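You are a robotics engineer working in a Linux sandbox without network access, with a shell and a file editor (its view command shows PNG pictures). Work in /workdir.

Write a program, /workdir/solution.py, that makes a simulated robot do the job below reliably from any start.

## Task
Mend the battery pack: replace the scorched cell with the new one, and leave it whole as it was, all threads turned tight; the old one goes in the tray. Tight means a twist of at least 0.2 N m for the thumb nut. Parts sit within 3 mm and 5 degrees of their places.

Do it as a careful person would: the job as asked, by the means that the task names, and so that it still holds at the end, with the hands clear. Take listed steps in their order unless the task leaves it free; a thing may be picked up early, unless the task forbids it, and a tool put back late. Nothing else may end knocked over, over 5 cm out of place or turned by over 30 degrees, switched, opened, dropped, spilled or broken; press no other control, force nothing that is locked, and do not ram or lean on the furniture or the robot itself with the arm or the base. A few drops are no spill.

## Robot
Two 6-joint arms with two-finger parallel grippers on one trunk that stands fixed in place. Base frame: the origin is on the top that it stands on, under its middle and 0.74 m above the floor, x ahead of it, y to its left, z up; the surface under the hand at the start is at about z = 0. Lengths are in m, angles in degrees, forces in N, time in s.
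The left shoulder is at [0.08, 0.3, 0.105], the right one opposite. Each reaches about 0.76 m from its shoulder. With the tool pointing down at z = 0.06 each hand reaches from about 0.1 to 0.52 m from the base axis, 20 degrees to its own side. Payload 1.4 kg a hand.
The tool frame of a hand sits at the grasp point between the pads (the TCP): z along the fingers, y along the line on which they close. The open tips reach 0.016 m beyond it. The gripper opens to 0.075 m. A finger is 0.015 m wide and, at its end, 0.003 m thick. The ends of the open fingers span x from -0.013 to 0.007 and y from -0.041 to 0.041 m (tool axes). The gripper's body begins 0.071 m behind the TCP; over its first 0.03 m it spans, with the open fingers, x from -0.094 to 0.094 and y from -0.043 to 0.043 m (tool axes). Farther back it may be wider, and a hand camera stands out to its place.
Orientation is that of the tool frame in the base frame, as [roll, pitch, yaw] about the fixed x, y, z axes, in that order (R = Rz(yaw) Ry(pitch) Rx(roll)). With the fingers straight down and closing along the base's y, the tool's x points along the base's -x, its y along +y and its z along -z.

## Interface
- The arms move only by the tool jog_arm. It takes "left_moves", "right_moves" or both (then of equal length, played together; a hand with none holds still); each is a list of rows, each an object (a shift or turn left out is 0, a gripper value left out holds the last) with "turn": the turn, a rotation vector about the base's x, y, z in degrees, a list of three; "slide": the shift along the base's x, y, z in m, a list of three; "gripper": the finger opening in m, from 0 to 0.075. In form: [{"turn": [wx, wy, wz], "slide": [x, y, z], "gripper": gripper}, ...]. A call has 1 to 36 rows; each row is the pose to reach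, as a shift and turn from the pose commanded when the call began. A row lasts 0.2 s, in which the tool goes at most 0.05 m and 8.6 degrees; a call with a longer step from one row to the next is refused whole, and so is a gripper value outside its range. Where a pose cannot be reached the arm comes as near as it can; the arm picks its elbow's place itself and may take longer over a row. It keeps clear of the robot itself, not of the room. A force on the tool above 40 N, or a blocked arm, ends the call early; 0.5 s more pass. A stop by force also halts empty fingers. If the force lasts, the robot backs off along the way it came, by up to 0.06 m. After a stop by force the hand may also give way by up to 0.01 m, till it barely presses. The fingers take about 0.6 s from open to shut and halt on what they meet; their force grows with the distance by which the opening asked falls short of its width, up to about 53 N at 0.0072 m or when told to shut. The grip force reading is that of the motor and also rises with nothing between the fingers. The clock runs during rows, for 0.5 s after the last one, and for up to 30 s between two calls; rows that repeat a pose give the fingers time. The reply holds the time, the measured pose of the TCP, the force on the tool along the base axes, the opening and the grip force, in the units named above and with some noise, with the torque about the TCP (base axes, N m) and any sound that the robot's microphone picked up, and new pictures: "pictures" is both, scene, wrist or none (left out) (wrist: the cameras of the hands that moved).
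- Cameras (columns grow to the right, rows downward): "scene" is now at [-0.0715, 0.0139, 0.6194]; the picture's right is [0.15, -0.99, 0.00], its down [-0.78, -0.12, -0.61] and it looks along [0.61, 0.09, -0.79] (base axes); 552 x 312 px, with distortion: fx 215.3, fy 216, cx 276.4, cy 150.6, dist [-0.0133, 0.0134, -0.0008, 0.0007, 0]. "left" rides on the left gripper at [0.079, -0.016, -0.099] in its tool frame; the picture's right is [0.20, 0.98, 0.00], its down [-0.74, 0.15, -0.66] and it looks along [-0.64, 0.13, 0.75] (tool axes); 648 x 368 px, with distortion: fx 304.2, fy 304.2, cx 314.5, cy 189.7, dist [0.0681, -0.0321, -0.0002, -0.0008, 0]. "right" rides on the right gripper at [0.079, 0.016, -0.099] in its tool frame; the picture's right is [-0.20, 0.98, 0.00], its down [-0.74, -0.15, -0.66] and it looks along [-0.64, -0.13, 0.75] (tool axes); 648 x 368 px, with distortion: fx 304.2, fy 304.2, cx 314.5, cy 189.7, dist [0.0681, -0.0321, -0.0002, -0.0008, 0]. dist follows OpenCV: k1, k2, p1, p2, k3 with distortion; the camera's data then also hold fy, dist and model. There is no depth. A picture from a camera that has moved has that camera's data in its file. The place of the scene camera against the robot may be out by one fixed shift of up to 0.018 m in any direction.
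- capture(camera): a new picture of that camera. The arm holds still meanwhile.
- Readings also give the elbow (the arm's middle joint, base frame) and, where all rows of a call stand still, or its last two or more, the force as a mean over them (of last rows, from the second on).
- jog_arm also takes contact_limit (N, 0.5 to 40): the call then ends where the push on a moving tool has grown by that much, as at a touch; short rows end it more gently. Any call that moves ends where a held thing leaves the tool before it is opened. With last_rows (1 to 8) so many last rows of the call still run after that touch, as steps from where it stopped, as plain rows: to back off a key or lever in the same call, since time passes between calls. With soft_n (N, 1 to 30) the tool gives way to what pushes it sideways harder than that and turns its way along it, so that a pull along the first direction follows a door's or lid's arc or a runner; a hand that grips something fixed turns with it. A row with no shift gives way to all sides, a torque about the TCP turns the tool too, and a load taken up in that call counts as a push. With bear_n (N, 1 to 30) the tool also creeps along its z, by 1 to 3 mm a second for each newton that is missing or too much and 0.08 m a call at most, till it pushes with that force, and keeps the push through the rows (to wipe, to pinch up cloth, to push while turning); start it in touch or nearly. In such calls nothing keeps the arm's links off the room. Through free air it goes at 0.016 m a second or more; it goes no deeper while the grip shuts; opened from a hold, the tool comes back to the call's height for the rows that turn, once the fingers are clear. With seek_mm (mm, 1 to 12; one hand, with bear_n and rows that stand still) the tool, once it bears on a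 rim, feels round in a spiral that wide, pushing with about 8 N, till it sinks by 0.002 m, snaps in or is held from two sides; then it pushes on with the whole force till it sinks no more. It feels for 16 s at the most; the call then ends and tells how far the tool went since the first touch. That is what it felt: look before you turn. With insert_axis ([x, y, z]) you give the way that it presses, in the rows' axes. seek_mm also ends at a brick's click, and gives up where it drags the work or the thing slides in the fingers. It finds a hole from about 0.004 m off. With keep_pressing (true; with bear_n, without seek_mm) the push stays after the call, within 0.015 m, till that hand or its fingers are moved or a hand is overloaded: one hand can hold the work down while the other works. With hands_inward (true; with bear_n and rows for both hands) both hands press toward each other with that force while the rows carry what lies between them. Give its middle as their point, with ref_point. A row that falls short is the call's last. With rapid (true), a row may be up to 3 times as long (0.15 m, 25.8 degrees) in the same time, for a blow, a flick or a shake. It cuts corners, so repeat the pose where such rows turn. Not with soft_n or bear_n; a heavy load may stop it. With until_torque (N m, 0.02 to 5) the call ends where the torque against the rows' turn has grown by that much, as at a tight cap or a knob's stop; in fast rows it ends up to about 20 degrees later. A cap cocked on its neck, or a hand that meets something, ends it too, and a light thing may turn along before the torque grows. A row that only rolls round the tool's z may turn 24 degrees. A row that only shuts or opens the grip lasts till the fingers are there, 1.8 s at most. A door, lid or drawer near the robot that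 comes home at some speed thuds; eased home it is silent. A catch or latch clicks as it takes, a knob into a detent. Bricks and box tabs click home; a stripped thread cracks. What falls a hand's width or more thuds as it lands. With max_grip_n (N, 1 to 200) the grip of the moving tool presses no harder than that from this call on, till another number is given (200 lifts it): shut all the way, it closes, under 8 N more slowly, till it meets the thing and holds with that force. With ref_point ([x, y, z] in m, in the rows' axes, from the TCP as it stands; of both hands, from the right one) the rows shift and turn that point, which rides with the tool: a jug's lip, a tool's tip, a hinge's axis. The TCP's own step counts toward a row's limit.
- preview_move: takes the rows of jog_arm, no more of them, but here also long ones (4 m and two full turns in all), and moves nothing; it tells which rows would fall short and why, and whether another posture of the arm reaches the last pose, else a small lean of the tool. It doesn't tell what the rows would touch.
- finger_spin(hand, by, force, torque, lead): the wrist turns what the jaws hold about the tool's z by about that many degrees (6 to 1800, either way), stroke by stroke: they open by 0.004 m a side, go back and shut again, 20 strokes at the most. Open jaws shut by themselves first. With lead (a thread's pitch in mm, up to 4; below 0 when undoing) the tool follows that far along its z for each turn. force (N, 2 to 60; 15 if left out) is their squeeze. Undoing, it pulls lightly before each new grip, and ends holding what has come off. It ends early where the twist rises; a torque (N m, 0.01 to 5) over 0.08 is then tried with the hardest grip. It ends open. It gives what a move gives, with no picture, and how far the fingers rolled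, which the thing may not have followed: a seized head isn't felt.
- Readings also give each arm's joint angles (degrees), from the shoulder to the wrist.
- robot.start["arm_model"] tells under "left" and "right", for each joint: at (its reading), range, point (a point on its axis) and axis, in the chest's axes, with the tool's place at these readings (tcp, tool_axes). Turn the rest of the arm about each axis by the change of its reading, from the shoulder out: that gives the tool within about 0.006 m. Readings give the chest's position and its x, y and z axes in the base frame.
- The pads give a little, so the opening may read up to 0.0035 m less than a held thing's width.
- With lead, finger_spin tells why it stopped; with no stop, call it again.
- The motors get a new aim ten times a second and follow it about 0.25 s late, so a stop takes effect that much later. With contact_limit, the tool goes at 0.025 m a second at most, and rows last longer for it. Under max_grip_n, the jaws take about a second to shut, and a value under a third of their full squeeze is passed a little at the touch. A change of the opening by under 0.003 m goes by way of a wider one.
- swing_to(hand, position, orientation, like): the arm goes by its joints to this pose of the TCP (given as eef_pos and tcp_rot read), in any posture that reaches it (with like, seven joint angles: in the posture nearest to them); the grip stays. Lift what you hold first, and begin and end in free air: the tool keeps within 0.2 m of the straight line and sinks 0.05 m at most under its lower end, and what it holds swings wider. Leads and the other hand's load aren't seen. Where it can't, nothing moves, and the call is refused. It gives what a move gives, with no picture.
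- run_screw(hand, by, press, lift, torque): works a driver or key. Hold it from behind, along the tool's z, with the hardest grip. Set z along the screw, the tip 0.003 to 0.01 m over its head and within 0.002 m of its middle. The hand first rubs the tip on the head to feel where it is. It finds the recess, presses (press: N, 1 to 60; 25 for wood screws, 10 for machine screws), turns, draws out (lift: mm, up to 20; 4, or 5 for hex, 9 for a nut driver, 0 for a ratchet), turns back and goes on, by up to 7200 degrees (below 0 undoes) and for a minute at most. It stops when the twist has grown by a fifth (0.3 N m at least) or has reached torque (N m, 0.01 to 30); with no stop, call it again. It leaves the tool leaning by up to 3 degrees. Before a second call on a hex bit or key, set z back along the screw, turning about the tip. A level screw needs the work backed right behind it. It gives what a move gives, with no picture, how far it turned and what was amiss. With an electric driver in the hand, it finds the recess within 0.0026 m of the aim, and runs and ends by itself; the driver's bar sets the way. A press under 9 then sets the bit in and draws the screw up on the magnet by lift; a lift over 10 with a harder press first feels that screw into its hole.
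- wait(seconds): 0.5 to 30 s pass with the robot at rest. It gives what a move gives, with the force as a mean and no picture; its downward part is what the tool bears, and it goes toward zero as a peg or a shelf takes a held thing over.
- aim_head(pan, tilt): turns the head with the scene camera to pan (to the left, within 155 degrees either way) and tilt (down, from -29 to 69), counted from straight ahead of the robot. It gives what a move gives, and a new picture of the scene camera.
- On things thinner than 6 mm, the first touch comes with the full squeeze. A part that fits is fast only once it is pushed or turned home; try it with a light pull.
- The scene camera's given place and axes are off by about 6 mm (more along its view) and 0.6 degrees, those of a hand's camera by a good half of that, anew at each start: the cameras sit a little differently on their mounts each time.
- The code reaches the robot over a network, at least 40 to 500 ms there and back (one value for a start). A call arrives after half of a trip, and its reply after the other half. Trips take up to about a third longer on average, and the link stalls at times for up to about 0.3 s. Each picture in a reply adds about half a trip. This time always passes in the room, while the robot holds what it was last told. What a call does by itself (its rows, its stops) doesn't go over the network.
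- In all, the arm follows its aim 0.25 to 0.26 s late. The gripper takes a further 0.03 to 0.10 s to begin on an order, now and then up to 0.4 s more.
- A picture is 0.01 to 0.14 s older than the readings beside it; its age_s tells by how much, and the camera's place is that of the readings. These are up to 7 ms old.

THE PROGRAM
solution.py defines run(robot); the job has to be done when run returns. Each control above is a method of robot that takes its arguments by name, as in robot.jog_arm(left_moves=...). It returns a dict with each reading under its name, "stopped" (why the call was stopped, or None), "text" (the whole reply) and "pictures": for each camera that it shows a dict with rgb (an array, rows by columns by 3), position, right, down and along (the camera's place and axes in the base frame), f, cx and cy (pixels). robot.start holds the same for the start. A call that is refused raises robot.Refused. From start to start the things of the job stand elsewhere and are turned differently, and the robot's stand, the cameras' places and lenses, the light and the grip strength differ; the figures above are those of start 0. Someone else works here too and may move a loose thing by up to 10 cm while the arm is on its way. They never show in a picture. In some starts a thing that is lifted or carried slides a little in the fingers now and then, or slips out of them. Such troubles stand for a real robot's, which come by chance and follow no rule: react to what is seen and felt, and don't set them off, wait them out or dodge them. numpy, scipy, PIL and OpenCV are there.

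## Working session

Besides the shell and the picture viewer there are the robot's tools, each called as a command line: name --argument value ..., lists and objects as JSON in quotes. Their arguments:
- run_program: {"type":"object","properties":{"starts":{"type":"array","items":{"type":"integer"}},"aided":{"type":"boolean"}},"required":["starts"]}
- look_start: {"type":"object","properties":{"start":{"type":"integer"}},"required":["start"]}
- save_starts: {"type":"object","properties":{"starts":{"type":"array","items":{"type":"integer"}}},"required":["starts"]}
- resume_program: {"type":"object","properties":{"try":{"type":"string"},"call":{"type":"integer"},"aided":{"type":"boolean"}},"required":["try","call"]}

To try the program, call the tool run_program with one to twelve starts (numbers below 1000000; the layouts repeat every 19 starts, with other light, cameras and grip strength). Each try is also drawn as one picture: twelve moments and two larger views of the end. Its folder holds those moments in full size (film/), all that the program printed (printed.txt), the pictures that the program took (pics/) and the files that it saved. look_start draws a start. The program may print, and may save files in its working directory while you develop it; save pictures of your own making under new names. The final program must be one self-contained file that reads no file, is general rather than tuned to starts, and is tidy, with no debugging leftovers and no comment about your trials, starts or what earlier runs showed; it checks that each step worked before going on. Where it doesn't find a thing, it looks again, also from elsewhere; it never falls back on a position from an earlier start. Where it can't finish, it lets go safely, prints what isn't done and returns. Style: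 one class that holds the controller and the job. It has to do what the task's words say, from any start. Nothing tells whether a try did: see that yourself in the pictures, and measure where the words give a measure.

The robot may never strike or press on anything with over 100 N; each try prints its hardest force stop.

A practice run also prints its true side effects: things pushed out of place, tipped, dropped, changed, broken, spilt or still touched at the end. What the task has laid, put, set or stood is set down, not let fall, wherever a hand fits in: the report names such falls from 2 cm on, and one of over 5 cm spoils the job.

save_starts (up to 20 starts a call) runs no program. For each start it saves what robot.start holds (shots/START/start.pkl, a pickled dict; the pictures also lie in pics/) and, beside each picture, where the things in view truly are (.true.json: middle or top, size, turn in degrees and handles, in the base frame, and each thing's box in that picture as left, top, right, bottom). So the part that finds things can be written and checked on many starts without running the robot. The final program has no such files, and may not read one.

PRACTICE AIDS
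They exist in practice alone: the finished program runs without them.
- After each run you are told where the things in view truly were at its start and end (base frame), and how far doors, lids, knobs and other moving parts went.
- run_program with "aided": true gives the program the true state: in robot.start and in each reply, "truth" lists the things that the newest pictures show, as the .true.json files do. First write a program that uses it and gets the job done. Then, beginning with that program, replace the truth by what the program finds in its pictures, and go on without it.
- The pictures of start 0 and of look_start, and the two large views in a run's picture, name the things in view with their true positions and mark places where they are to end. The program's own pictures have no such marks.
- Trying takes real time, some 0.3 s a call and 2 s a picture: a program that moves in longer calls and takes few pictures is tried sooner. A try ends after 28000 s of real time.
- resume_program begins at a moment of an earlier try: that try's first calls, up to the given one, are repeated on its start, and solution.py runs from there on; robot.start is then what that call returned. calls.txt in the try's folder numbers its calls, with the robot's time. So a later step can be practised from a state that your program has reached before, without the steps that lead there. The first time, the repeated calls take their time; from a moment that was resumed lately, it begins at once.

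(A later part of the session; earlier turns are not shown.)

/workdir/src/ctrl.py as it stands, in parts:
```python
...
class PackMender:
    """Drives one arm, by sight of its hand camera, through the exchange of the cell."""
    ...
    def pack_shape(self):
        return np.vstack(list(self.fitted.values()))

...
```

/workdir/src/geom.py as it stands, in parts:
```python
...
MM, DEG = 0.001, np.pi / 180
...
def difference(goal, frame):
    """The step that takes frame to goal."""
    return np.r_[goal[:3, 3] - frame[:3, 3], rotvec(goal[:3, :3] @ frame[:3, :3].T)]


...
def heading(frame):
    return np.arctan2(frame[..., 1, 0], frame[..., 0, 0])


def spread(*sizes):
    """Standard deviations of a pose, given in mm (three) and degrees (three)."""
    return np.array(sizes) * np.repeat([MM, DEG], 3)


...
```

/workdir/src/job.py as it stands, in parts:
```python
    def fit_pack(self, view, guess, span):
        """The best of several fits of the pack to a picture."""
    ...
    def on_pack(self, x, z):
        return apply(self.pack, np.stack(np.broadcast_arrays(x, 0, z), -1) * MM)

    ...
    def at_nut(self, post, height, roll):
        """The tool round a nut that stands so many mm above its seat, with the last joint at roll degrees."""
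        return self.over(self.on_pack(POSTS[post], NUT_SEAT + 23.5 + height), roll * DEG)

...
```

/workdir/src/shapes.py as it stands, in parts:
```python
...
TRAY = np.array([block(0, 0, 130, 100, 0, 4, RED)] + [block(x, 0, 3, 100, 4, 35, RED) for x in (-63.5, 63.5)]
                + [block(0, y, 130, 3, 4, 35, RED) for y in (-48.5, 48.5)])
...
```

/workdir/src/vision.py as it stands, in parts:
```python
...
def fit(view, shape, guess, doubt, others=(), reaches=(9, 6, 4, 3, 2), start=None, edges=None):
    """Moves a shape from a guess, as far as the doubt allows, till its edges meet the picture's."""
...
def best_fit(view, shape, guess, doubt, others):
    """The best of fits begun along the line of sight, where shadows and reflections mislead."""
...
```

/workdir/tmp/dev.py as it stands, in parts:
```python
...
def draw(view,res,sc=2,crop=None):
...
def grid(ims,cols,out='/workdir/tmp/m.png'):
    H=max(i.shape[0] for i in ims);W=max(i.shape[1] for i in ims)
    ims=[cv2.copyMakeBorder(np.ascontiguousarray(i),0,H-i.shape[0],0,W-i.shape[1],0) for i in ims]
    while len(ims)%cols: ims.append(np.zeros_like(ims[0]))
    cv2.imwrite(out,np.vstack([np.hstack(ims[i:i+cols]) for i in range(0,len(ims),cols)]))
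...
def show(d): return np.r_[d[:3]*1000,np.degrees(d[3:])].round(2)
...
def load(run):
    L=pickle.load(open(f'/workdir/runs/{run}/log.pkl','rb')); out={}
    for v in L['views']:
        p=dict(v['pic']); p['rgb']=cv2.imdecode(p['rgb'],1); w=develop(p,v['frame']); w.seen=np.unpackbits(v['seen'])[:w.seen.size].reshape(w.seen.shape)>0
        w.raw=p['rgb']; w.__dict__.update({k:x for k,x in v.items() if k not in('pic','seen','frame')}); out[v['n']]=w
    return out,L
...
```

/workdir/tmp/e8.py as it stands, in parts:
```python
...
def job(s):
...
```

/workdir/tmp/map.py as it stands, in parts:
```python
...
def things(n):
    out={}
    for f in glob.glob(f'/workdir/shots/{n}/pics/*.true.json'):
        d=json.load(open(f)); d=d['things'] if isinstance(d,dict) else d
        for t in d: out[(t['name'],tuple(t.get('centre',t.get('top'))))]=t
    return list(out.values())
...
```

```bash
cd /workdir; for s in 1 8; do echo == $s; grep "^>>\|RESULT\|Error" runs/018_start$s/log.txt | sed -e 's/Stopped.*//' -e 's/base //' | cut -c1-150; done; tail -8 runs/018_start10/log.txt | cut -c1-200
```

```text
== 1
>> eight nut z 88.0 rel 81 tilt 0.0 [(-132, 47.0, 0)] J6 110 z 102.8 F [-2.5, 2.2, -2.1] [0.04, -0.01, -0.05] None
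>> undo 0 0 True nut z 89.0 rel 318 tilt 0.0 [(-133, 47.0, 0)] J6 -109 z 103.6 F [0.9, 0.5, -0.2] [-0.06, -0.08, -0.05] None
>> undo 0 1 True nut z 89.0 rel 194 tilt 1.0 [(-133, 47.0, 0)] J6 -109 z 104.4 F [-2.0, 0.8, -1.0] [0.02, -0.04, -0.08] None
>> in 1 nut z 89.0 rel 321 tilt 0.0 [(-133, 47.0, 0)] J6 109 z 103.9 F [0.5, -0.5, 2.0] [0.05, 0.0, 0.1] None
>> in 2 nut z 88.0 rel 87 tilt 0.0 [(-134, 47.0, 0)] J6 109 z 102.9 F [0.6, -1.3, 0.4] [-0.07, 0.06, 0.01] None
>> undo 1 0 True nut z 89.0 rel 319 tilt 1.0 [(-132, 47.0, 0)] J6 -108 z 102.6 F [0.1, 1.3, 0.5] [0.02, -0.16, -0.08] None
>> undo 1 1 True nut z 89.0 rel 197 tilt 0.0 [(-133, 47.0, 0)] J6 -109 z 103.8 F [-2.2, 1.6, -1.9] [0.0, -0.06, 0.03] None
>> in 1 nut z 89.0 rel 322 tilt 0.0 [(-133, 47.0, 0)] J6 109 z 103.2 F [-0.6, -1.1, 0.4] [0.01, -0.07, 0.01] None
>> in 2 nut z 88.0 rel 86 tilt 0.0 [(-133, 47.0, 0)] J6 110 z 104.5 F [-1.2, -1.4, 1.7] [-0.07, -0.02, 0.02] None
>> undo 2 0 True nut z 89.0 rel 321 tilt 0.0 [(-133, 47.0, 0)] J6 -109 z 103.5 F [-1.0, 1.4, 0.6] [0.03, -0.05, -0.02] None
>> undo 2 1 True nut z 94.0 rel 197 tilt 0.0 [(-133, 47.0, 0)] J6 -109 z 104.4 F [0.9, 0.5, -1.0] [0.07, 0.0, -0.01] None
>> in 1 nut z 89.0 rel 324 tilt 0.0 [(-133, 47.0, 0)] J6 109 z 101.8 F [-1.9, -0.8, -1.4] [-0.09, 0.03, 0.02] None
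>> in 2 nut z 88.0 rel 88 tilt 0.0 [(-134, 47.0, 0)] J6 109 z 105.1 F [0.5, -0.2, 2.3] [-0.03, 0.04, 0.05] None
>> undo 3 0 True nut z 89.0 rel 320 tilt 0.0 [(-133, 47.0, 0)] J6 -109 z 104.1 F [-1.3, 1.9, 2.3] [0.07, -0.03, 0.0] None
>> undo 3 1 True nut z 93.0 rel 197 tilt 1.0 [(-134, 47.0, 0)] J6 -110 z 103.4 F [-1.7, 0.5, -0.4] [0.05, -0.04, 0.0] None
>> in 1 nut z 92.0 rel 321 tilt 1.0 [(-133, 47.0, 0)] J6 109 z 102.7 F [-0.6, -0.6, 0.4] [-0.01, 0.06, 0.04] None
>> in 2 nut z 89.0 rel 87 tilt 0.0 [(-134, 47.0, 0)] J6 109 z 105.0 F [0.3, -0.2, 2.2] [-0.05, 0.04, 0.02] None
>> undo 4 0 True nut z 89.0 rel 322 tilt 0.0 [(-134, 47.0, 0)] J6 -109 z 102.8 F [2.6, -0.4, 1.6] [0.06, -0.04, -0.03] None
>> undo 4 1 False nut z 89.0 rel 290 tilt 1.0 [(-124, 47.0, 1)] J6 103 z 100.4 F [1.7, -2.7, 0.8] [-0.13, -0.01, 0.1] None
RESULT stuck 10.0
>> open nut z 89.0 rel 290 tilt 0.0 [(-124, 47.0, 0)] J6 103 z 100.4 F [0.9, 0.2, -0.8] [0.02, 0.02, 0.03] None
>> pull 2 nut z 89.0 rel 291 tilt 0.0 [(-124, 47.0, 0)] J6 103 z 104.7 F [-1.8, 1.0, -1.1] [0.01, 0.01, -0.04] None
>> pull 4 nut z 89.0 rel 291 tilt 0.0 [(-124, 47.0, 0)] J6 103 z 104.9 F [-0.4, -0.7, -0.6] [0.01, -0.01, 0.0] None
>> pull 6 nut z 90.0 rel 291 tilt 0.0 [(-124, 47.0, 0)] J6 103 z 105.5 F [-0.2, 0.3, -2.8] [-0.03, -0.09, -0.01] None
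>> pull 8 nut z 91.0 rel 291 tilt 1.0 [(-124, 48.0, 1)] J6 103 z 106.8 F [-0.5, 0.6, -4.1] [-0.03, -0.06, -0.04] None
>> back 20 nut z 89.0 rel 285 tilt 0.0 [(-124, 47.0, 0)] J6 110 z 104.8 F [0.5, 1.4, -1.2] [-0.11, -0.04, 0.02] None
>> back 40 nut z 89.0 rel 285 tilt 0.0 [(-124, 47.0, 0)] J6 110 z 104.8 F [-1.2, -0.2, -2.6] [-0.09, -0.09, 0.03] None
>> back 60 nut z 89.0 rel 285 tilt 0.0 [(-124, 47.0, 0)] J6 110 z 104.8 F [-0.9, -0.1, -2.3] [-0.05, -0.06, 0.04] None
>> back 80 nut z 89.0 rel 285 tilt 0.0 [(-124, 47.0, 0)] J6 110 z 104.8 F [-1.8, 0.0, -2.2] [-0.09, -0.05, 0.03] None
>> back 100 nut z 89.0 rel 285 tilt 0.0 [(-124, 47.0, 0)] J6 110 z 104.8 F [-1.1, 0.7, -2.6] [-0.09, -0.04, 0.03] None
>> back 120 nut z 89.0 rel 285 tilt 0.0 [(-124, 47.0, 0)] J6 110 z 104.8 F [-1.2, 0.6, -3.5] [-0.1, -0.04, 0.06] None
>> back 140 nut z 89.0 rel 285 tilt 0.0 [(-124, 47.0, 0)] J6 110 z 104.8 F [-0.1, 0.0, -2.6] [-0.1, -0.03, 0.03] None
>> back 160 nut z 89.0 rel 285 tilt 0.0 [(-124, 47.0, 0)] J6 110 z 104.8 F [-0.4, 0.8, -1.5] [-0.06, -0.05, 0.02] None
>> back 140 nut z 89.0 rel 285 tilt 0.0 [(-124, 47.0, 0)] J6 110 z 104.8 F [-0.1, 0.5, -3.0] [-0.09, -0.08, -0.01] None
>> back 120 nut z 89.0 rel 285 tilt 0.0 [(-124, 47.0, 0)] J6 110 z 104.8 F [-1.2, 0.4, -1.7] [-0.11, -0.04, 0.0] None
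>> back 100 nut z 89.0 rel 285 tilt 0.0 [(-124, 47.0, 0)] J6 110 z 104.8 F [-0.8, 0.0, -2.6] [-0.08, -0.03, 0.04] None
>> back 80 nut z 89.0 rel 285 tilt 0.0 [(-124, 47.0, 0)] J6 110 z 104.8 F [-1.2, 0.8, -2.4] [-0.07, -0.06, 0.01] None
>> back 60 nut z 89.0 rel 285 tilt 0.0 [(-124, 47.0, 0)] J6 110 z 104.8 F [-0.8, 0.5, -3.0] [-0.11, -0.07, 0.02] None
>> back 40 nut z 89.0 rel 285 tilt 0.0 [(-124, 47.0, 0)] J6 110 z 104.8 F [-0.3, -0.2, -2.2] [-0.08, -0.11, 0.02] None
>> back 20 nut z 89.0 rel 285 tilt 0.0 [(-124, 47.0, 0)] J6 110 z 104.8 F [-0.5, 0.5, -1.4] [-0.11, -0.03, 0.0] None
>> back 0 nut z 89.0 rel 291 tilt 0.0 [(-124, 47.0, 0)] J6 103 z 105.0 F [1.4, -0.9, -1.2] [-0.07, 0.0, -0.04] None
>> pull nut z 90.0 rel 291 tilt 0.0 [(-124, 48.0, 0)] J6 103 z 105.8 F [-1.6, 2.0, -5.2] [-0.08, -0.09, 0.01] None
== 8
>> eight nut z 88.0 rel 55 tilt 0.0 [(153, 47.0, 0)] J6 110 z 103.3 F [1.3, -1.7, 0.7] [0.03, 0.09, 0.0] None
>> undo 0 0 True nut z 89.0 rel 287 tilt 0.0 [(153, 47.0, 0)] J6 -109 z 103.0 F [1.0, -0.2, 0.1] [0.03, 0.03, -0.04] None
>> undo 0 1 True nut z 90.0 rel 161 tilt 0.0 [(154, 47.0, 0)] J6 -109 z 104.6 F [0.1, 0.7, -0.9] [-0.05, 0.02, 0.0] None
>> in 1 nut z 89.0 rel 291 tilt 0.0 [(154, 47.0, 0)] J6 110 z 103.6 F [-1.1, 0.7, -0.1] [0.0, 0.01, 0.06] None
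>> in 2 nut z 88.0 rel 59 tilt 0.0 [(153, 47.0, 0)] J6 108 z 103.1 F [-1.4, 0.1, 0.4] [0.06, -0.03, 0.04] None
>> undo 1 0 True nut z 89.0 rel 288 tilt 0.0 [(153, 47.0, 0)] J6 -109 z 102.0 F [1.4, -0.8, 0.8] [0.04, 0.0, -0.05] None
>> undo 1 1 True nut z 90.0 rel 161 tilt 0.0 [(154, 47.0, 0)] J6 -110 z 104.2 F [1.3, -0.5, -0.7] [0.0, 0.0, -0.04] None
>> in 1 nut z 89.0 rel 291 tilt 0.0 [(154, 47.0, 0)] J6 109 z 103.7 F [-1.1, -0.6, 1.5] [-0.06, -0.02, 0.05] None
>> in 2 nut z 88.0 rel 58 tilt 0.0 [(153, 47.0, 0)] J6 109 z 104.3 F [-0.4, -1.1, 1.7] [-0.05, 0.0, 0.03] None
>> undo 2 0 True nut z 89.0 rel 288 tilt 0.0 [(153, 47.0, 0)] J6 -109 z 102.9 F [0.1, -0.7, 0.6] [0.02, 0.01, 0.0] None
>> undo 2 1 True nut z 93.0 rel 163 tilt 0.0 [(153, 47.0, 0)] J6 -110 z 104.3 F [-1.8, 1.1, -2.2] [-0.02, -0.03, -0.02] None
>> in 1 nut z 89.0 rel 291 tilt 0.0 [(154, 47.0, 0)] J6 109 z 101.1 F [0.0, -1.5, 0.6] [-0.11, -0.03, 0.05] None
>> in 2 nut z 88.0 rel 57 tilt 0.0 [(153, 47.0, 0)] J6 109 z 105.4 F [-0.5, -1.7, 2.4] [-0.03, 0.03, 0.06] None
>> undo 3 0 True nut z 89.0 rel 287 tilt 0.0 [(154, 47.0, 0)] J6 -109 z 104.0 F [-0.1, 1.2, 0.3] [-0.02, -0.06, -0.03] None
>> undo 3 1 True nut z 89.0 rel 283 tilt 0.0 [(169, 47.0, 0)] J6 -109 z 104.4 F [1.9, -1.4, 0.3] [-0.02, -0.04, -0.02] None
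RESULT stuck 15.0
>> open nut z 89.0 rel 283 tilt 0.0 [(169, 47.0, 0)] J6 -109 z 104.3 F [2.2, -0.7, 0.0] [0.0, -0.02, 0.0] None
>> pull 2 nut z 89.0 rel 283 tilt 0.0 [(169, 47.0, 0)] J6 -109 z 106.6 F [-1.0, 1.2, -0.6] [-0.02, 0.03, 0.04] None
>> pull 4 nut z 89.0 rel 283 tilt 0.0 [(169, 47.0, 0)] J6 -109 z 108.9 F [0.3, 1.1, -0.2] [0.0, 0.02, 0.01] None
>> pull 6 nut z 89.0 rel 283 tilt 0.0 [(169, 47.0, 0)] J6 -109 z 113.1 F [0.8, -0.3, -0.1] [0.02, 0.04, 0.0] None
>> pull 8 nut z 89.0 rel 283 tilt 0.0 [(169, 47.0, 0)] J6 -109 z 114.2 F [0.4, -0.6, -0.7] [-0.06, 0.03, -0.01] None
>> back 20 nut z 89.0 rel 283 tilt 0.0 [(169, 47.0, 0)] J6 -89 z 111.2 F [-0.8, -0.4, -0.2] [-0.04, 0.0, 0.03] None
>> back 40 nut z 89.0 rel 283 tilt 0.0 [(169, 47.0, 0)] J6 -69 z 111.0 F [0.4, -1.1, 1.1] [0.01, 0.04, 0.09] None
>> back 60 nut z 89.0 rel 283 tilt 0.0 [(169, 47.0, 0)] J6 -49 z 111.5 F [0.2, 0.0, -0.2] [0.05, 0.0, 0.01] None
>> back 80 nut z 89.0 rel 283 tilt 0.0 [(169, 47.0, 0)] J6 -29 z 111.0 F [1.1, 0.1, 0.9] [-0.03, -0.01, 0.04] None
>> back 100 nut z 89.0 rel 283 tilt 0.0 [(169, 47.0, 0)] J6 -9 z 110.7 F [3.4, -3.5, 2.0] [0.02, 0.04, 0.05] None
>> back 120 nut z 89.0 rel 283 tilt 0.0 [(169, 47.0, 0)] J6 11 z 110.1 F [-2.6, 2.2, -1.8] [0.02, -0.01, 0.05] None
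>> back 140 nut z 89.0 rel 283 tilt 0.0 [(169, 47.0, 0)] J6 31 z 110.5 F [2.0, 0.0, 0.5] [0.04, -0.02, 0.02] None
>> back 160 nut z 89.0 rel 283 tilt 0.0 [(169, 47.0, 0)] J6 51 z 107.8 F [2.1, -2.2, 2.1] [0.03, 0.04, 0.05] None
>> back 140 nut z 89.0 rel 283 tilt 0.0 [(169, 47.0, 0)] J6 32 z 110.7 F [-0.3, -0.2, -0.3] [-0.03, -0.03, -0.04] None
>> back 120 nut z 89.0 rel 283 tilt 0.0 [(169, 47.0, 0)] J6 12 z 111.5 F [2.6, -2.3, 2.4] [0.03, 0.02, -0.03] None
>> back 100 nut z 89.0 rel 283 tilt 0.0 [(169, 47.0, 0)] J6 -9 z 111.0 F [-1.0, 0.1, 0.0] [0.03, 0.01, 0.02] None
>> back 80 nut z 89.0 rel 283 tilt 0.0 [(169, 47.0, 0)] J6 -29 z 110.2 F [-0.8, 0.5, -0.4] [-0.02, -0.06, -0.04] None
>> back 60 nut z 89.0 rel 283 tilt 0.0 [(169, 47.0, 0)] J6 -48 z 109.8 F [-1.8, 1.6, -1.0] [-0.04, -0.03, -0.05] None
>> back 40 nut z 89.0 rel 283 tilt 0.0 [(169, 47.0, 0)] J6 -69 z 109.6 F [-0.8, 1.0, -1.6] [-0.02, -0.06, 0.0] None
>> back 20 nut z 89.0 rel 283 tilt 0.0 [(169, 47.0, 0)] J6 -89 z 108.5 F [-1.3, 0.9, -1.0] [-0.04, -0.01, -0.07] None
>> back 0 nut z 89.0 rel 283 tilt 0.0 [(169, 47.0, 0)] J6 -109 z 109.1 F [-0.4, 1.2, -0.8] [-0.03, 0.0, -0.01] None
>> pull nut z 89.0 rel 283 tilt 0.0 [(169, 47.0, 0)] J6 -109 z 111.9 F [-0.5, 1.3, -0.9] [-0.03, -0.02, -0.04] None
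    return self._answer()
           ~~~~~~~~~~~~^^
Refused: row 2 steps farther than a row can; nothing moved

#80 t=259 r=525 MARK end
```

```bash
cd /workdir; for s in 3 9 10 15 16; do echo == $s; grep "^>>" runs/018_start$s/log.txt | awk '{for(i=1;i<=NF;i++){if($i=="nut"){z=$(i+2);r=$(i+4)}; if($i=="J6"){h=$(i+3)}}; printf "%s%s%s:%d/%d/%d ",substr($2,1,1),($5=="False"?"!":""),"",z,r,h; if($2=="in"&&$3==2)print ""}'; echo; done; grep -h '!!' runs/018_start*/log.txt | cut -c1-220 | sed 's/^ *!! [0-9]*//' | sort | uniq -c | sort -rn | head
```

```text
== 3
e:88/110/103 u:89/351/106 u:90/231/105 i:89/348/100 i:88/109/99 
u:90/349/102 u:89/228/110 i:89/349/101 i:89/357/99 
u:89/357/104 u:89/358/104 i:89/358/102 i:89/358/101 
u:89/358/103 u:89/358/104 i:89/358/102 i:89/358/101 
u:89/358/104 u:89/358/104 i:89/358/102 i:89/358/101 
u:89/358/102 u:89/359/103 i:89/359/102 i:89/359/101 
u:89/359/103 u:89/359/104 i:89/359/100 i:89/359/100 

== 9
e:89/129/103 u:89/9/105 u:89/251/103 i:89/7/102 i:88/124/101 
u:89/7/102 u:89/248/105 i:89/5/103 i:88/123/100 
u:90/7/101 u:89/248/107 i:89/7/103 i:88/125/98 
u:91/7/102 u:89/249/107 i:89/7/103 i:88/129/98 
u:92/10/103 u:89/251/107 i:89/8/103 i:89/127/99 
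u:91/9/102 u:89/251/107 i:89/9/104 i:88/130/98 
u:91/10/102 u:89/250/108 i:89/9/104 i:88/130/97 

== 10
e:89/126/104 u:89/7/105 u:92/247/105 i:89/5/100 i:88/124/101 
u:89/4/103 u:89/244/107 i:89/4/104 i:89/124/96 
u:93/3/102 u:89/10/111 i:88/213/109 i:89/217/104 
u!:88/225/108 r:89/65/111 
== 15
e:89/121/103 u:89/0/105 u:93/239/106 i:89/2/100 i:88/123/103 
u:89/0/103 u:91/240/105 i:89/2/101 i:88/124/104 
u:89/2/103 u:90/240/103 i:89/3/100 i:88/126/104 
u:89/2/103 u:92/240/104 i:89/4/100 i:88/129/105 
u:89/4/103 u:91/241/103 i:89/6/100 i:88/129/104 
u:89/5/103 u:91/242/103 i:89/7/100 i:88/131/105 
u:89/5/103 u:94/242/104 i:93/5/102 i:89/130/103 

== 16
e:88/91/102 u:89/325/104 u:89/201/106 i:89/326/103 i:88/90/98 
u:90/321/101 u:89/328/111 i:88/213/108 i:89/296/99 
u:89/295/105 u:89/296/103 i:89/296/102 i:89/296/101 
u:89/296/104 u:89/296/103 i:89/296/101 i:89/296/101 
u:89/296/104 u:89/296/104 i:89/296/101 i:89/295/102 
u:89/295/103 u:89/295/104 i:89/295/101 i:89/295/100 
u:89/295/105 u:89/295/104 i:89/295/101 i:89/295/103 

      1  stopped in row 4 (left hand): the torque grew by the amount asked; the commanded pose is now the measured one ['stopped in row 4 (left hand): the torque grew by the amount asked; the commanded pose is now the me
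      1  stopped in row 3 (right hand): the torque grew by the amount asked; the commanded pose is now the measured one ['stopped in row 3 (right hand): the torque grew by the amount asked; the commanded pose is now the 
      1  None ["right hand out of reach, approached as far as the arm can: row 1 (row 1: the arm can't take that pose from this posture; short by 0.0 m and 4.0 degrees)"]
```

```bash
cd /workdir; cat > tmp/t20.py <<'E'
exec(open('/workdir/tmp/dev.py').read())
for f in ('ctrl','job'): exec(open(f'/workdir/src/{f}.py').read())
for st,true in ((1,1881),(8,1855),(3,1910),(9,1929),(10,1926),(15,1921),(16,1891)):
    L=pickle.load(open(f'/workdir/runs/018_start{st}/log.pkl','rb')); s=PackMender.__new__(PackMender); s.__dict__.update(pickle.loads(L['marks']['eight']))
    h=np.unwrap(heading(s.at_nut(0,3,np.linspace(110,-110,12)))); n=pickle.loads(L['marks']['near'])
    print(st,true,round(8*(h[-1]-h[0])/DEG),'pack turned %.1f'%((heading(s.pack)-heading(n['pack']))/DEG),'moved',((s.pack-n['pack'])[:2,3]*1000).round(1), 'post',((s.on_pack(-82,0)-s.foot)[:2]*1000).round())
E
python3 tmp/t20.py; grep -A3 "turn\|pressed" runs/012_start*/printed.txt | grep -v moved | cut -c1-170 | head -60
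```

```text
#39 t=90 r=43 pressed tool [ 249.4 -158.2   96. ] F [0.0, -0.7, 27.5] [-0.39, -0.1, -0.01] gap 0.0229 60.2
#40 t=93 r=51 turn 15 tool [ 250.2 -158.6   95. ] F [-0.7, -2.8, 26.3] [-0.27, -0.15, 0.12] gap 0.0229 59.5
    truth nut(247,-165,83 y-68 t0)
#42 t=95 r=60 turn 30 tool [ 250.3 -159.2   95.4] F [-1.0, -2.1, 23.8] [-0.18, -0.17, 0.16] gap 0.0229 60.0
    truth nut(247,-165,83 y-83 t0) nut(363,-281,83 y-45 t0)
#44 t=98 r=69 turn 45 tool [ 250.4 -159.7   95.5] F [-1.9, -1.1, 24.8] [-0.4, -0.25, 0.24] gap 0.0229 60.4
    truth nut(247,-165,83 y-98 t0)
#46 t=100 r=79 turn 60 tool [ 249.8 -160.1   96.1] F [1.6, -0.4, 27.2] [-0.2, -0.06, 0.28] gap 0.0229 60.3
    truth nut(247,-165,83 y-112 t0) nut(363,-282,83 y-45 t0)
#48 t=103 r=88 turn 75 tool [ 249.2 -161.1   95.3] F [1.5, -0.4, 27.1] [-0.43, 0.1, 0.31] gap 0.0229 59.5
    truth base(305,-224,47 y-45 t0) nut(247,-165,83 y-127 t0) nut(362,-282,83 y-45 t0)
#50 t=105 r=96 released tool [ 249.8 -160.    98.4] F [1.1, -0.9, 3.0] [-0.16, 0.04, 0.01] gap 0.0229 60.3
--
#59 t=116 r=113 pressed tool [ 249.4 -160.9   95.9] F [1.3, -1.1, 25.1] [-0.28, 0.02, -0.04] gap 0.0237 60.3
#60 t=118 r=119 turn 15 tool [ 249.1 -161.5   95.5] F [3.2, 1.5, 23.9] [-0.42, 0.25, 0.39] gap 0.0237 60.5
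    truth base(303,-225,47 y-47 t0) nut(247,-165,83 y-139 t0)
#62 t=120 r=128 turn 30 tool [ 247.4 -160.7   95.7] F [-0.4, -1.0, 21.5] [0.02, -0.2, 0.29] gap 0.0237 59.9
    truth base(294,-230,47 y-53 t0) nut(245,-164,83 y-154 t0)
#64 t=123 r=136 turn 45 tool [ 243.6 -159.1   95.5] F [0.4, -1.2, 22.0] [0.14, -0.24, 0.35] gap 0.0237 59.9
    truth base(274,-237,47 y-67 t0) nut(241,-162,83 y-168 t0)
#66 t=125 r=144 turn 60 tool [ 240.  -156.9   95.1] F [1.0, 0.2, 19.5] [0.08, -0.18, 0.33] gap 0.0237 59.5
    truth base(252,-240,47 y-80 t0) nut(238,-159,83 y178 t0)
#68 t=128 r=152 released tool [ 242.4 -156.4   97.3] F [-4.0, 1.0, -2.8] [0.24, 0.05, -0.04] gap 0.0237 59.9Traceback (most recent call last):
  File "/workdir/tmp/t20.py", line 2, in <module>
    for f in ('ctrl','job'): exec(open(f'/workdir/src/{f}.py').read())
                             ~~~~^^^^^^^^^^^^^^^^^^^^^^^^^^^^^^^^^^^^^
  File "<string>", line 1
    def fit_pack(self, view, guess, span):
IndentationError: unexpected indent
```

```bash
cd /workdir; sed -i "s|^for f in ('ctrl','job').*|exec(open('/workdir/src/ctrl.py').read()+open('/workdir/src/job.py').read())|" tmp/t20.py; python3 tmp/t20.py
```

```text
1 1881 1892 pack turned 0.0 moved [3.4 1.9] post [ 254. -172.]
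8 1855 1874 pack turned 0.8 moved [3.8 1.1] post [ 222. -251.]
3 1910 1935 pack turned 0.3 moved [2.4 0.5] post [193.  83.]
9 1929 1958 pack turned 0.1 moved [2.1 1.8] post [178.  62.]
10 1926 1933 pack turned -0.8 moved [3.3 2.4] post [182. 149.]
15 1921 1915 pack turned 3.1 moved [29.8 -4.5] post [221. 132.]
16 1891 1901 pack turned 0.6 moved [-1.   1.1] post [238. 151.]
```

```bash
cd /workdir; grep -v truth runs/018_start15/log.txt | sed -n '1,32p' | cut -c1-170; grep "truth.*base" runs/018_start15/log.txt | grep -o "base([^)]*)" | head -12 | tr '\n' ' '
```

```text
#1 t=0 r=5 survey tray 0.95 (419,-165 y129) pack 0.61 (318,-225 y-42) holder 0.84 (146,0 y138) leaflet 0.66 (597,-134 y-43) new cell 0.67 (329,-61 y9)
#3 t=5 r=10 travel to [ 285. -235.  145.] [ 16.  -8. 107.  71.   0.   1.] room 20 miss [ 2.4 -1.5  1.6 -0.4 -0.4  0.1]
#4 t=5 r=29 pack 0.84 678 [ 0.   0.   4.2  2.5 -1.5 -0. ] off [-0.1  0.1  2.  -1.8 -0.6] at [ 305.6 -218.7] -44.8
    slot 3 [ 0.77  0.71  0.69 -0.11  0.59  0.57]
#5 t=5 r=42 survey tray 0.95 (419,-165 y129) pack 0.61 (318,-225 y-42) holder 0.84 (146,0 y138) leaflet 0.66 (597,-134 y-43) new cell 0.68 (329,-61 y9)
#6 t=20 r=47 travel to [ 306. -239.  140.] [ 22.  -3. 104.  78.   2. -67.] room 30 miss [-1.6  3.2 -0.7 -0.1  0.   0. ]
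#7 t=20 r=50 pack 0.90 654 [-0.7 -1.   0.1 -0.1  0.  -0. ] off [-0.1  0.1  2.  -1.7 -1.2] at [ 305.3 -218.8] -44.2
#8 t=27 r=55 travel to [ 296. -201.  140.] [ 13.  -3. 104.  78.   1.  74.] room 30 miss [ 0.7 -1.8 -0.4  0.3 -0.4 -0.3]
#9 t=27 r=64 pack 0.71 504 [ 2.7  3.5  1.5  2.6 -2.  -0.3] off [-0.6  0.   3.4 -2.7  6.4] at [ 305.6 -225.2] -52.0
#9 t=27 r=64 MARK bring_pack_near
#9 t=27 r=64 MARK near
#10 t=36 r=70 travel to [ 255. -161.  119.] [ 27. -14. 118.  74.   2. 110.] room 9 miss [-1.2  1.6  0.6  0.4  0.   0.1]
#11 t=36 r=73 pack 0.85 569 [-2.6 -9.8 -0.  -0.8  0.1 -0. ] off [-0.6 -0.1  3.3 -2.5  3.8] at [ 304.6 -225.5] -49.1
#12 t=39 r=75 move [ 251.  -163.5   98.5] miss [ 1.4 -0.2 -0.3 -0.2 -0.1  0. ] F [-0.7, 0.9, 0.9]
#13 t=40 r=77 move [ 251.  -163.5   98.5] miss [ 0.2 -1.3  0.3  0.  -0.3 -0.1] F [0.5, 0.2, 0.2]
#16 t=50 r=111 pack 0.76 570 [ 5.6 -0.4  0.4 -0.1 -0.2 -0.2] off [-0.5  0.3  2.8 -2.3  3.6] at [ 306.9 -225.8] -49.0
#19 t=64 r=150 pack 0.80 614 [ 3.5 -0.2 -0.4 -0.   0.2 -0.3] off [-0.4  0.5  2.5 -2.3  3.5] at [ 310.  -225.9] -49.2
#22 t=75 r=187 pack 0.79 585 [ 6.  -1.7  0.4 -0.   0.  -0.1] off [-0.4  0.6  2.4 -2.2  3.4] at [ 314.7 -226.7] -49.0
#25 t=86 r=217 pack 0.78 616 [ 2.6 -0.2 -0.1 -0.1  0.2 -0.2] off [-0.4  0.7  2.3 -2.2  3.3] at [ 318.3 -227. ] -49.1
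#28 t=97 r=242 pack 0.80 602 [ 5.7 -1.2 -0.1  0.1  0.2 -0.2] off [-0.4  0.7  2.3 -2.1  3.1] at [ 323.4 -227.9] -48.9
#31 t=108 r=262 pack 0.78 638 [ 3.1 -0.5  0.4 -0.2  0.1  0.4] off [-0.5  0.7  2.2 -2.1  3. ] at [ 327.4 -228.5] -48.6
#34 t=119 r=281 pack 0.78 660 [ 3.5 -0.4 -0.  -0.   0.3 -0.2] off [-0.5  0.7  2.2 -2.1  2.9] at [ 331.6 -229. ] -48.7
#37 t=130 r=298 pack 0.79 649 [ 4.  -0.4  0.1 -0.   0.  -0.3] off [-0.5  0.7  2.3 -2.1  3. ] at [ 335.4 -229.7] -49.0
>> eight nut z 89.0 rel 121 tilt 0.0 base [(-43, 47.0, 0)] J6 110 z 103.8 F [-2.1, -1.0, -1.7] [0.02, -0.01, 0.04] None
#38 t=130 r=300 MARK eight
>> undo 0 0 True nut z 89.0 rel 0 tilt 0.0 base [(-43, 47.0, 0)] J6 -110 z 105.6 F [-1.1, -0.9, 0.7] [0.05, 0.03, -0.06] None
#42 t=145 r=327 pack 0.79 620 [ 3.8  0.6  0.5  0.1  0.1 -0.6] off [-0.5  0.8  2.2 -2.1  3.3] at [ 339.  -230.6] -49.9
>> undo 0 1 True nut z 93.0 rel 239 tilt 2.0 base [(-45, 47.0, 0)] J6 -109 z 106.6 F [0.0, -0.3, -1.5] [-0.05, -0.05, -0.04] None
>> in 1 nut z 89.0 rel 2 tilt 0.0 base [(-43, 47.0, 0)] J6 110 z 100.1 F [-0.7, -0.2, -2.5] [0.05, -0.07, 0.08] None
#48 t=165 r=373 pack 0.86 434 [-1.5 -9.6  6.3 -3.1 -2.2  0.8] off [-0.5  0.9  2.  -2.   1.4] at [ 337.6 -228.5] -47.6
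>> in 2 nut z 88.0 rel 123 tilt 0.0 base [(-43, 47.0, 0)] J6 110 z 103.5 F [0.0, -1.7, -0.4] [0.03, -0.01, 0.08] None
>> undo 1 0 True nut z 89.0 rel 0 tilt 1.0 base [(-42, 47.0, 0)] J6 -110 z 103.4 F [0.5, 0.3, 1.3] [0.13, 0.02, -0.01] None
base(303,-221,47 y-42 t0) base(308,-220,47 y-43 t0) base(311,-221,47 y-43 t0) base(318,-222,47 y-43 t0) base(320,-222,47 y-43 t0) base(326,-223,47 y-43 t0) base(329,-223,47 y-43 t0) base(333,-225,47 y-43 t0) base(338,-225,47 y-43 t0) base(341,-226,47 y-43 t0) base(345,-222,47 y-45 t0) base(342,-225,47 y-43 t0) 
```

```bash
cd /workdir; cat > tmp/v1.py <<'E'
exec(open('/workdir/tmp/dev.py').read())
exec(open('/workdir/src/ctrl.py').read()+open('/workdir/src/job.py').read())
V,L=load('018_start15'); ims=[]
m0=V[2].mount
for n in (2,4,7,9,11,48):
    v=V[n]; print(n,'mount',show(difference(v.mount,m0)))
    if n==2: continue
    s=PackMender.__new__(PackMender); s.fitted=v.fitted; s.held=None
    if n==4: v.pack=V[7].pack
    f=s.fit_pack(v,v.pack,0.025); print('   ',f.support,show(difference(f.frame,v.pack)))
    g=fit(v,s.pack_shape(),f.frame,spread(12,12,6,3,3,5)); print('   again',g.support,show(difference(g.frame,v.pack)))
    if n in (9,11): ims.append(draw(v,[f],2))
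grid(ims,1)
E
python3 tmp/v1.py
```

```text
2 mount [0. 0. 0. 0. 0. 0.]
4 mount [ 0.03  0.1   0.05  0.03 -0.03  0.03]
    0.8405977584059776 [ 2.26  8.37  4.2   2.44 -1.53 -0.29]
   again 0.8430884184308842 [ 2.24  8.37  4.23  2.47 -1.52 -0.28]
7 mount [ 0.01  0.12  0.03  0.03 -0.01  0.04]
    0.897119341563786 [-0.73 -0.98  0.07 -0.07  0.03 -0.03]
   again 0.897119341563786 [-0.73 -0.98  0.07 -0.07  0.03 -0.03]
9 mount [ 0.04  0.1   0.05  0.03 -0.03  0.03]
    0.7068723702664796 [ 2.66  3.52  1.52  2.6  -1.97 -0.28]
   again 0.7044817927170869 [ 2.68  3.52  1.5   2.62 -1.98 -0.28]
11 mount [ 0.04  0.1   0.05  0.03 -0.03  0.03]
    0.8454680534918276 [-2.63 -9.76 -0.04 -0.82  0.14 -0.01]
   again 0.8439821693907875 [-2.63 -9.76 -0.04 -0.82  0.15 -0.01]
48 mount [ 0.04  0.1   0.05  0.03 -0.03  0.03]
    0.8611111111111112 [-1.49 -9.59  6.31 -3.07 -2.2   0.8 ]
   again 0.8557312252964426 [-1.26 -9.82  6.65 -3.22 -2.33  0.82]
```

View /workdir/tmp/m.png

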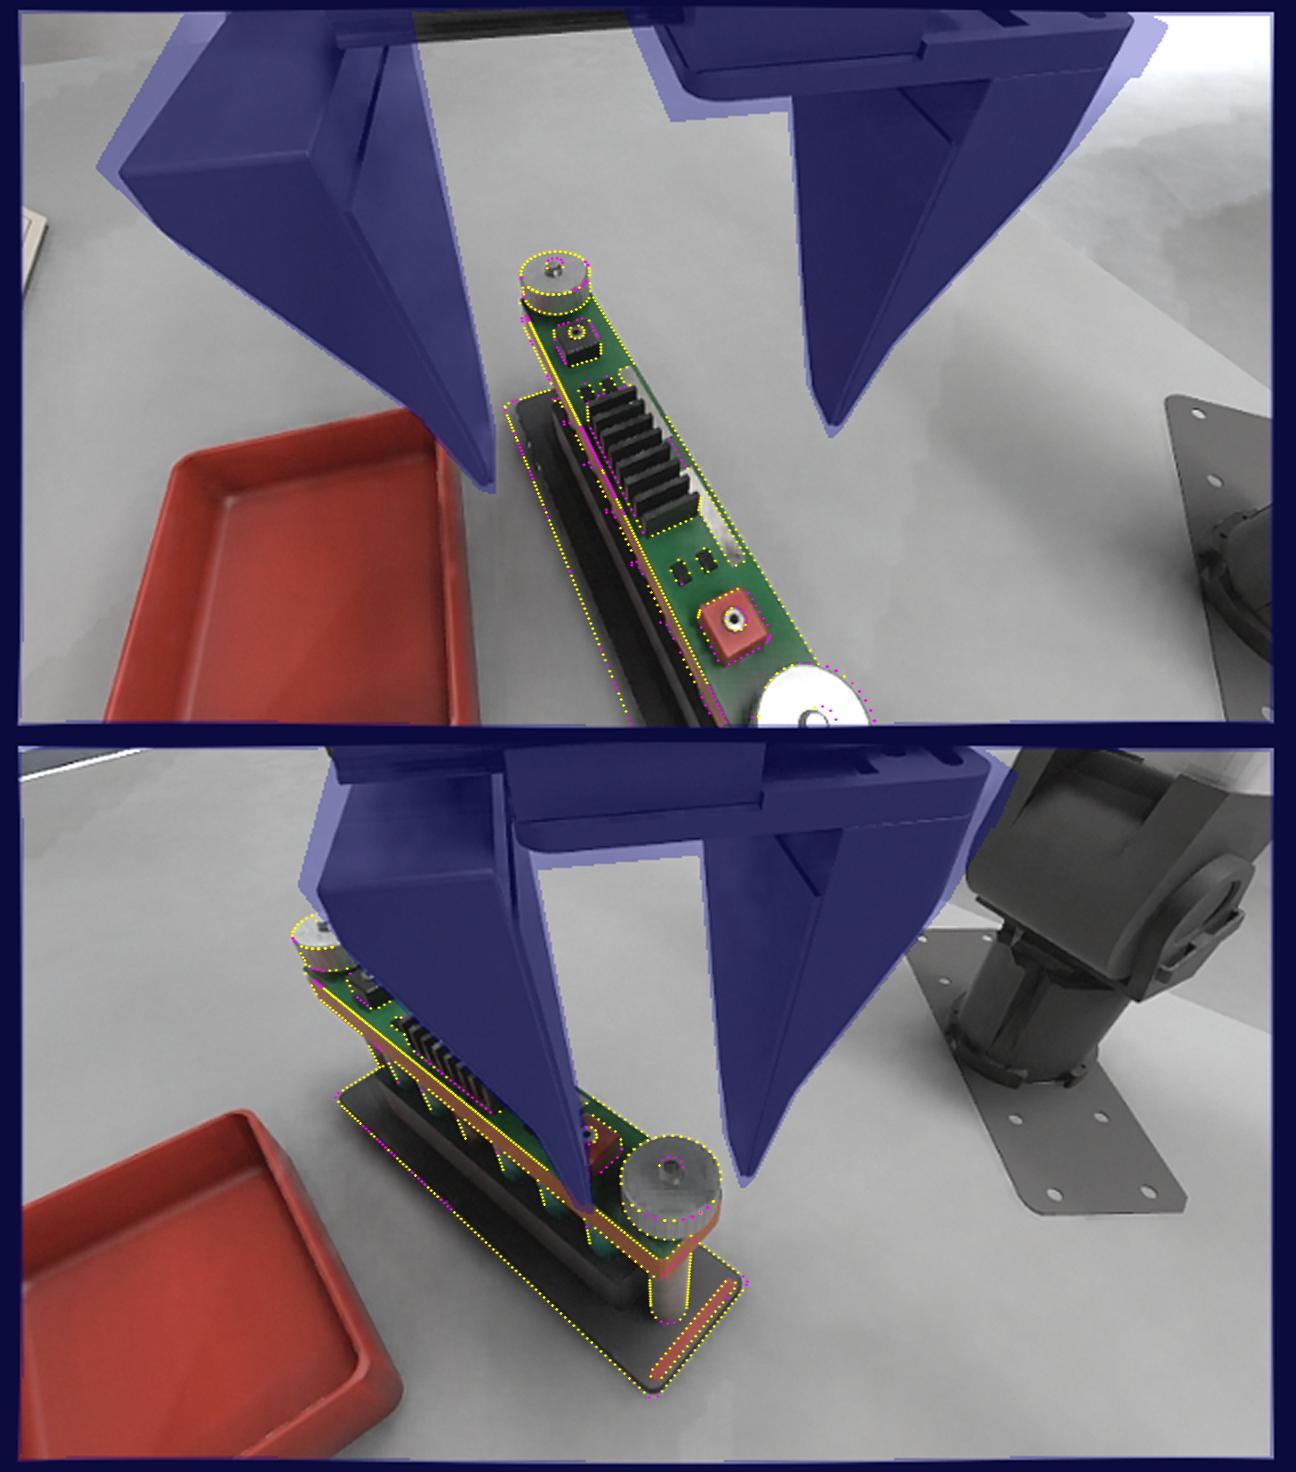

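```bash
cd /workdir; F() { sed -e 's/ cell([0-9-]*,[0-9-]*,3[89] [^)]*)//g' -e 's/ spacer([^)]*)//g' -e 's/ board([^)]*)//g' -e 's/ r=[0-9]*//' | grep -v "^ *truth *$" | cut -c1-150; }; echo == 1; grep -B12 -A16 "slipped" runs/014_start1/printed.txt | head -60 | F; echo == 2; grep -B22 -A3 "tray doesn" runs/014_start2/printed.txt | F
```

```text
== 1
#17 t=46 travel to [350. 302.  37.] [-18.  34.  96.  75.  22.  35.] room 19 miss [ 1.8 -0.2 -0.7  0.3  0.5  0.1]
    truth cell(339,321,31 y-141 t89)
#18 t=46 in hand new cell 0.97 85 [-0.1  0.2  0.3 -0.   1.6  0. ] [11.5  0.2 19.1]
#19 t=49 touch [350.  302.1  13.6] miss [ 0.1 -0.3 -3.3 -0.5 -0.5  0.2] F [-2.8, 0.8, 0.7]
#20 t=50 touch [349.9 302.4  16.4] miss [-0.9  0.4 -0.4 -0.3 -0.3  0. ] F [-0.9, 0.1, 0.4]
#21 t=51 grip 0.027 tool [350.9 302.   16.8] F [-1.9, -0.4, 1.0] [0.02, 0.03, 0.02] gap 0.0273 0.1
    truth cell(339,319,9 y29 t90)
#23 t=55 sight new cell  True 0.82 102 [-1.7 -1.3 -1.1  0.   0.  -0.1] at [338.3 318.7   7.9]
#24 t=57 move [331.7 330.2  20.3] miss [-1.2 -0.2  0.7 -0.   0.1 -0.1] F [-0.9, -1.5, -0.6]
#25 t=59 move [331.7 330.2  20.3] miss [ 0.1 -0.9 -1.2  0.   0.3 -0.1] F [-0.6, -0.7, 0.6]
#26 t=60 grip 0.000 tool [331.5 331.   21.4] F [-2.0, -2.3, 0.6] [0.02, -0.01, -0.01] gap 0.0168 37.6
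   !! 27 stopped in row 8 (left hand): the held thing left the tool; the commanded pose is now the measured one ['stopped in row 8 (left hand): the he
Trying again: the new cell slipped out of the fingers
#28 t=64 grip 0.010 tool [325.3 330.5  75.4] F [-1.3, -0.7, -1.8] [-0.05, -0.04, 0.02] gap 0.0102 0.0
#29 t=66 move [325.3 330.5 115.4] miss [-0.8 -1.4 -2.1 -0.3  0.5 -0. ] F [-0.8, -1.4, -0.4]
#29 t=66 MARK take_nut_off 0
#30 t=71 travel to [311. 125. 119.] [-43.  -0. 106.  72.  -3. 110.] room 9 miss [ 0.6 -0.4 -0.2  0.  -0.2  0.2]
#31 t=71 pack 0.84 346 [-0.3 -0.1  0.5 -0.1 -0.2 -0.3] off [0.1 0.2 3.2 2.7 0.9] at [255.8  65.1] -131.9
#32 t=74 move [310.6 126.1  98.5] miss [-1.3 -0.5 -1.8  0.1  0.1 -0.1] F [1.6, -2.7, 2.8]
#33 t=75 move [310.6 126.1  98.5] miss [ 0.2 -0.2  0.4  0.   0.   0. ] F [-0.6, 0.0, 0.2]
    truth nut(306,129,84 y97 t0)
#36 t=85 pack 0.87 384 [ 0.2 -0.5  0.3 -0.3 -0.2  0.3] off [0.  0.1 3.5 2.7 0.9] at [255.6  65.9] -131.8
    truth nut(307,129,84 y-27 t0) nut(197,8,83 y-132 t0)
#39 t=96 pack 0.83 356 [ 1.   0.3  0.2 -0.1 -0.   0. ] off [0.  0.1 3.5 2.7 0.9] at [256.   66.3] -131.9
    truth nut(308,129,85 y-150 t0)
#42 t=107 pack 0.85 371 [ 0.7 -0.2  0.   0.1  0.  -0.1] off [0.  0.1 3.5 2.7 0.9] at [256.7  66. ] -132.1
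    truth base(253,68,47 y-133 t0) nut(308,129,86 y86 t0)
#45 t=118 pack 0.87 380 [ 0.3 -0.4  0.  -0.   0.  -0.1] off [0.  0.1 3.5 2.8 0.9] at [257.2  65.8] -132.2
    truth nut(309,128,87 y-38 t0)
== 2
#165 t=462 sight tray  False 0.52 61 [ 6.2 -9.6 -0.8  0.1  0.   0.2] at [315.3  17.3  -1.9]
#166 t=467 travel to [280.  -2. 145.] [54. 19. 77. 71.  1.  5.] room 32 miss [0.6 0.9 1.6 0.2 0.1 0.4]
    truth old(280,-4,109 y-134 t170)
#167 t=467 sight tray WIDE True 0.69 127 [ 3.4  3.4  0.4  0.8  0.2 -0.4] at [312.5  30.3  -0.7]
#168 t=473 travel to [313.  30. 115.] [47. 28. 71. 77.  3. 89.] room 27 miss [ 0.4 -0.9 -1.8  0.1  0.4 -0.6]
    truth old(308,27,83 y135 t180)
#169 t=473 sight tray  False 0.64 76 [-4.6 -4.8 -0.7  0.1  0.   0.2] at [308.   25.4  -1.4]
#170 t=479 travel to [284.   2. 145.] [54. 21. 74. 72.  1.  5.] room 28 miss [ 1.3 -0.5  1.2  0.2 -0.1  0.2]
    truth old(283,1,110 y-134 t170)
#171 t=479 sight tray WIDE True 0.70 108 [-4.  -3.4 -0.7 -0.5 -0.   0.4] at [308.5  26.9  -1.4]
#172 t=485 travel to [309.  27. 114.] [47. 27. 72. 77.  3. 89.] room 26 miss [-0.8  0.7 -1.   0.2  0.2 -0.2]
    truth old(306,23,82 y135 t179)
#173 t=485 sight tray  False 0.64 76 [-0.9 -2.2 -0.7  0.1  0.   0.1] at [307.6  24.7  -2.1]
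#174 t=490 travel to [280.  -2. 145.] [54. 19. 76. 71.  1.  5.] room 27 miss [ 0.4 -0.5  0.8  0.2 -0.2  0.3]
    truth old(280,-2,110 y-134 t170)
#175 t=490 sight tray WIDE True 0.66 121 [ 3.6  3.   0.5  0.5  0.  -0.3] at [312.1  30.   -0.9]
#176 t=496 travel to [312.  30. 115.] [47. 28. 72. 77.  3. 89.] room 27 miss [-0.4  0.2 -0.  -0.   0.3 -0.3]
    truth old(308,26,81 y135 t180)
#177 t=496 sight tray  False 0.65 78 [-4.3 -4.7 -0.6  0.1  0.   0.1] at [307.7  25.2  -1.5]
#178 t=502 travel to [283.   1. 145.] [54. 20. 74. 72.  1.  5.] room 27 miss [ 0.7 -0.4 -0.2  0.2 -0.1  0.2]
    truth old(283,1,111 y-134 t170)
#179 t=502 sight tray WIDE True 0.68 104 [-3.7 -3.3 -0.3 -0.4 -0.   0.2] at [308.3  26.7  -1.2]
Trying again: the tray doesn't stay where it is seen
#180 t=506 move [282.7   1.7 159.9] miss [-0.6 -0.3  0.2  0.1 -0.1  0. ] F [-0.6, 0.2, -0.4]
#181 t=509 travel to [ 100. -100.   87.] [ 74.  -9. 122.  64.   3.  30.] room 30 miss [-1.   0.9  1.2  0.6  0.2 -0.3]
    truth old(100,-110,49 y-139 t179)
```

```bash
cd /workdir; cat > tmp/v1.py <<'E'
exec(open('/workdir/tmp/dev.py').read())
V,L=load('014_start2'); ims=[]
for n in (165,167,169):
    v=V[n]; f=best_fit(v,TRAY,V[171].things['tray'].frame,spread(8,8,1.5,.5,.5,5),[]); print(f.support); ims.append(draw(v,[f],2)[:, 150:1150])
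grid(ims[:2],1)
print([t for t in V[165].truth if t['name']=='tray'])
E
python3 tmp/v1.py
```

```text
0.4066666666666667
0.6391752577319587
0.5891472868217055
[{'name': 'tray', 'centre': [0.304, 0.021, 0.018], 'size': [0.13, 0.1, 0.035], 'yaw': -45.0, 'tilt': 0, 'foot_top_z': [0.0, 0.035]}]
```

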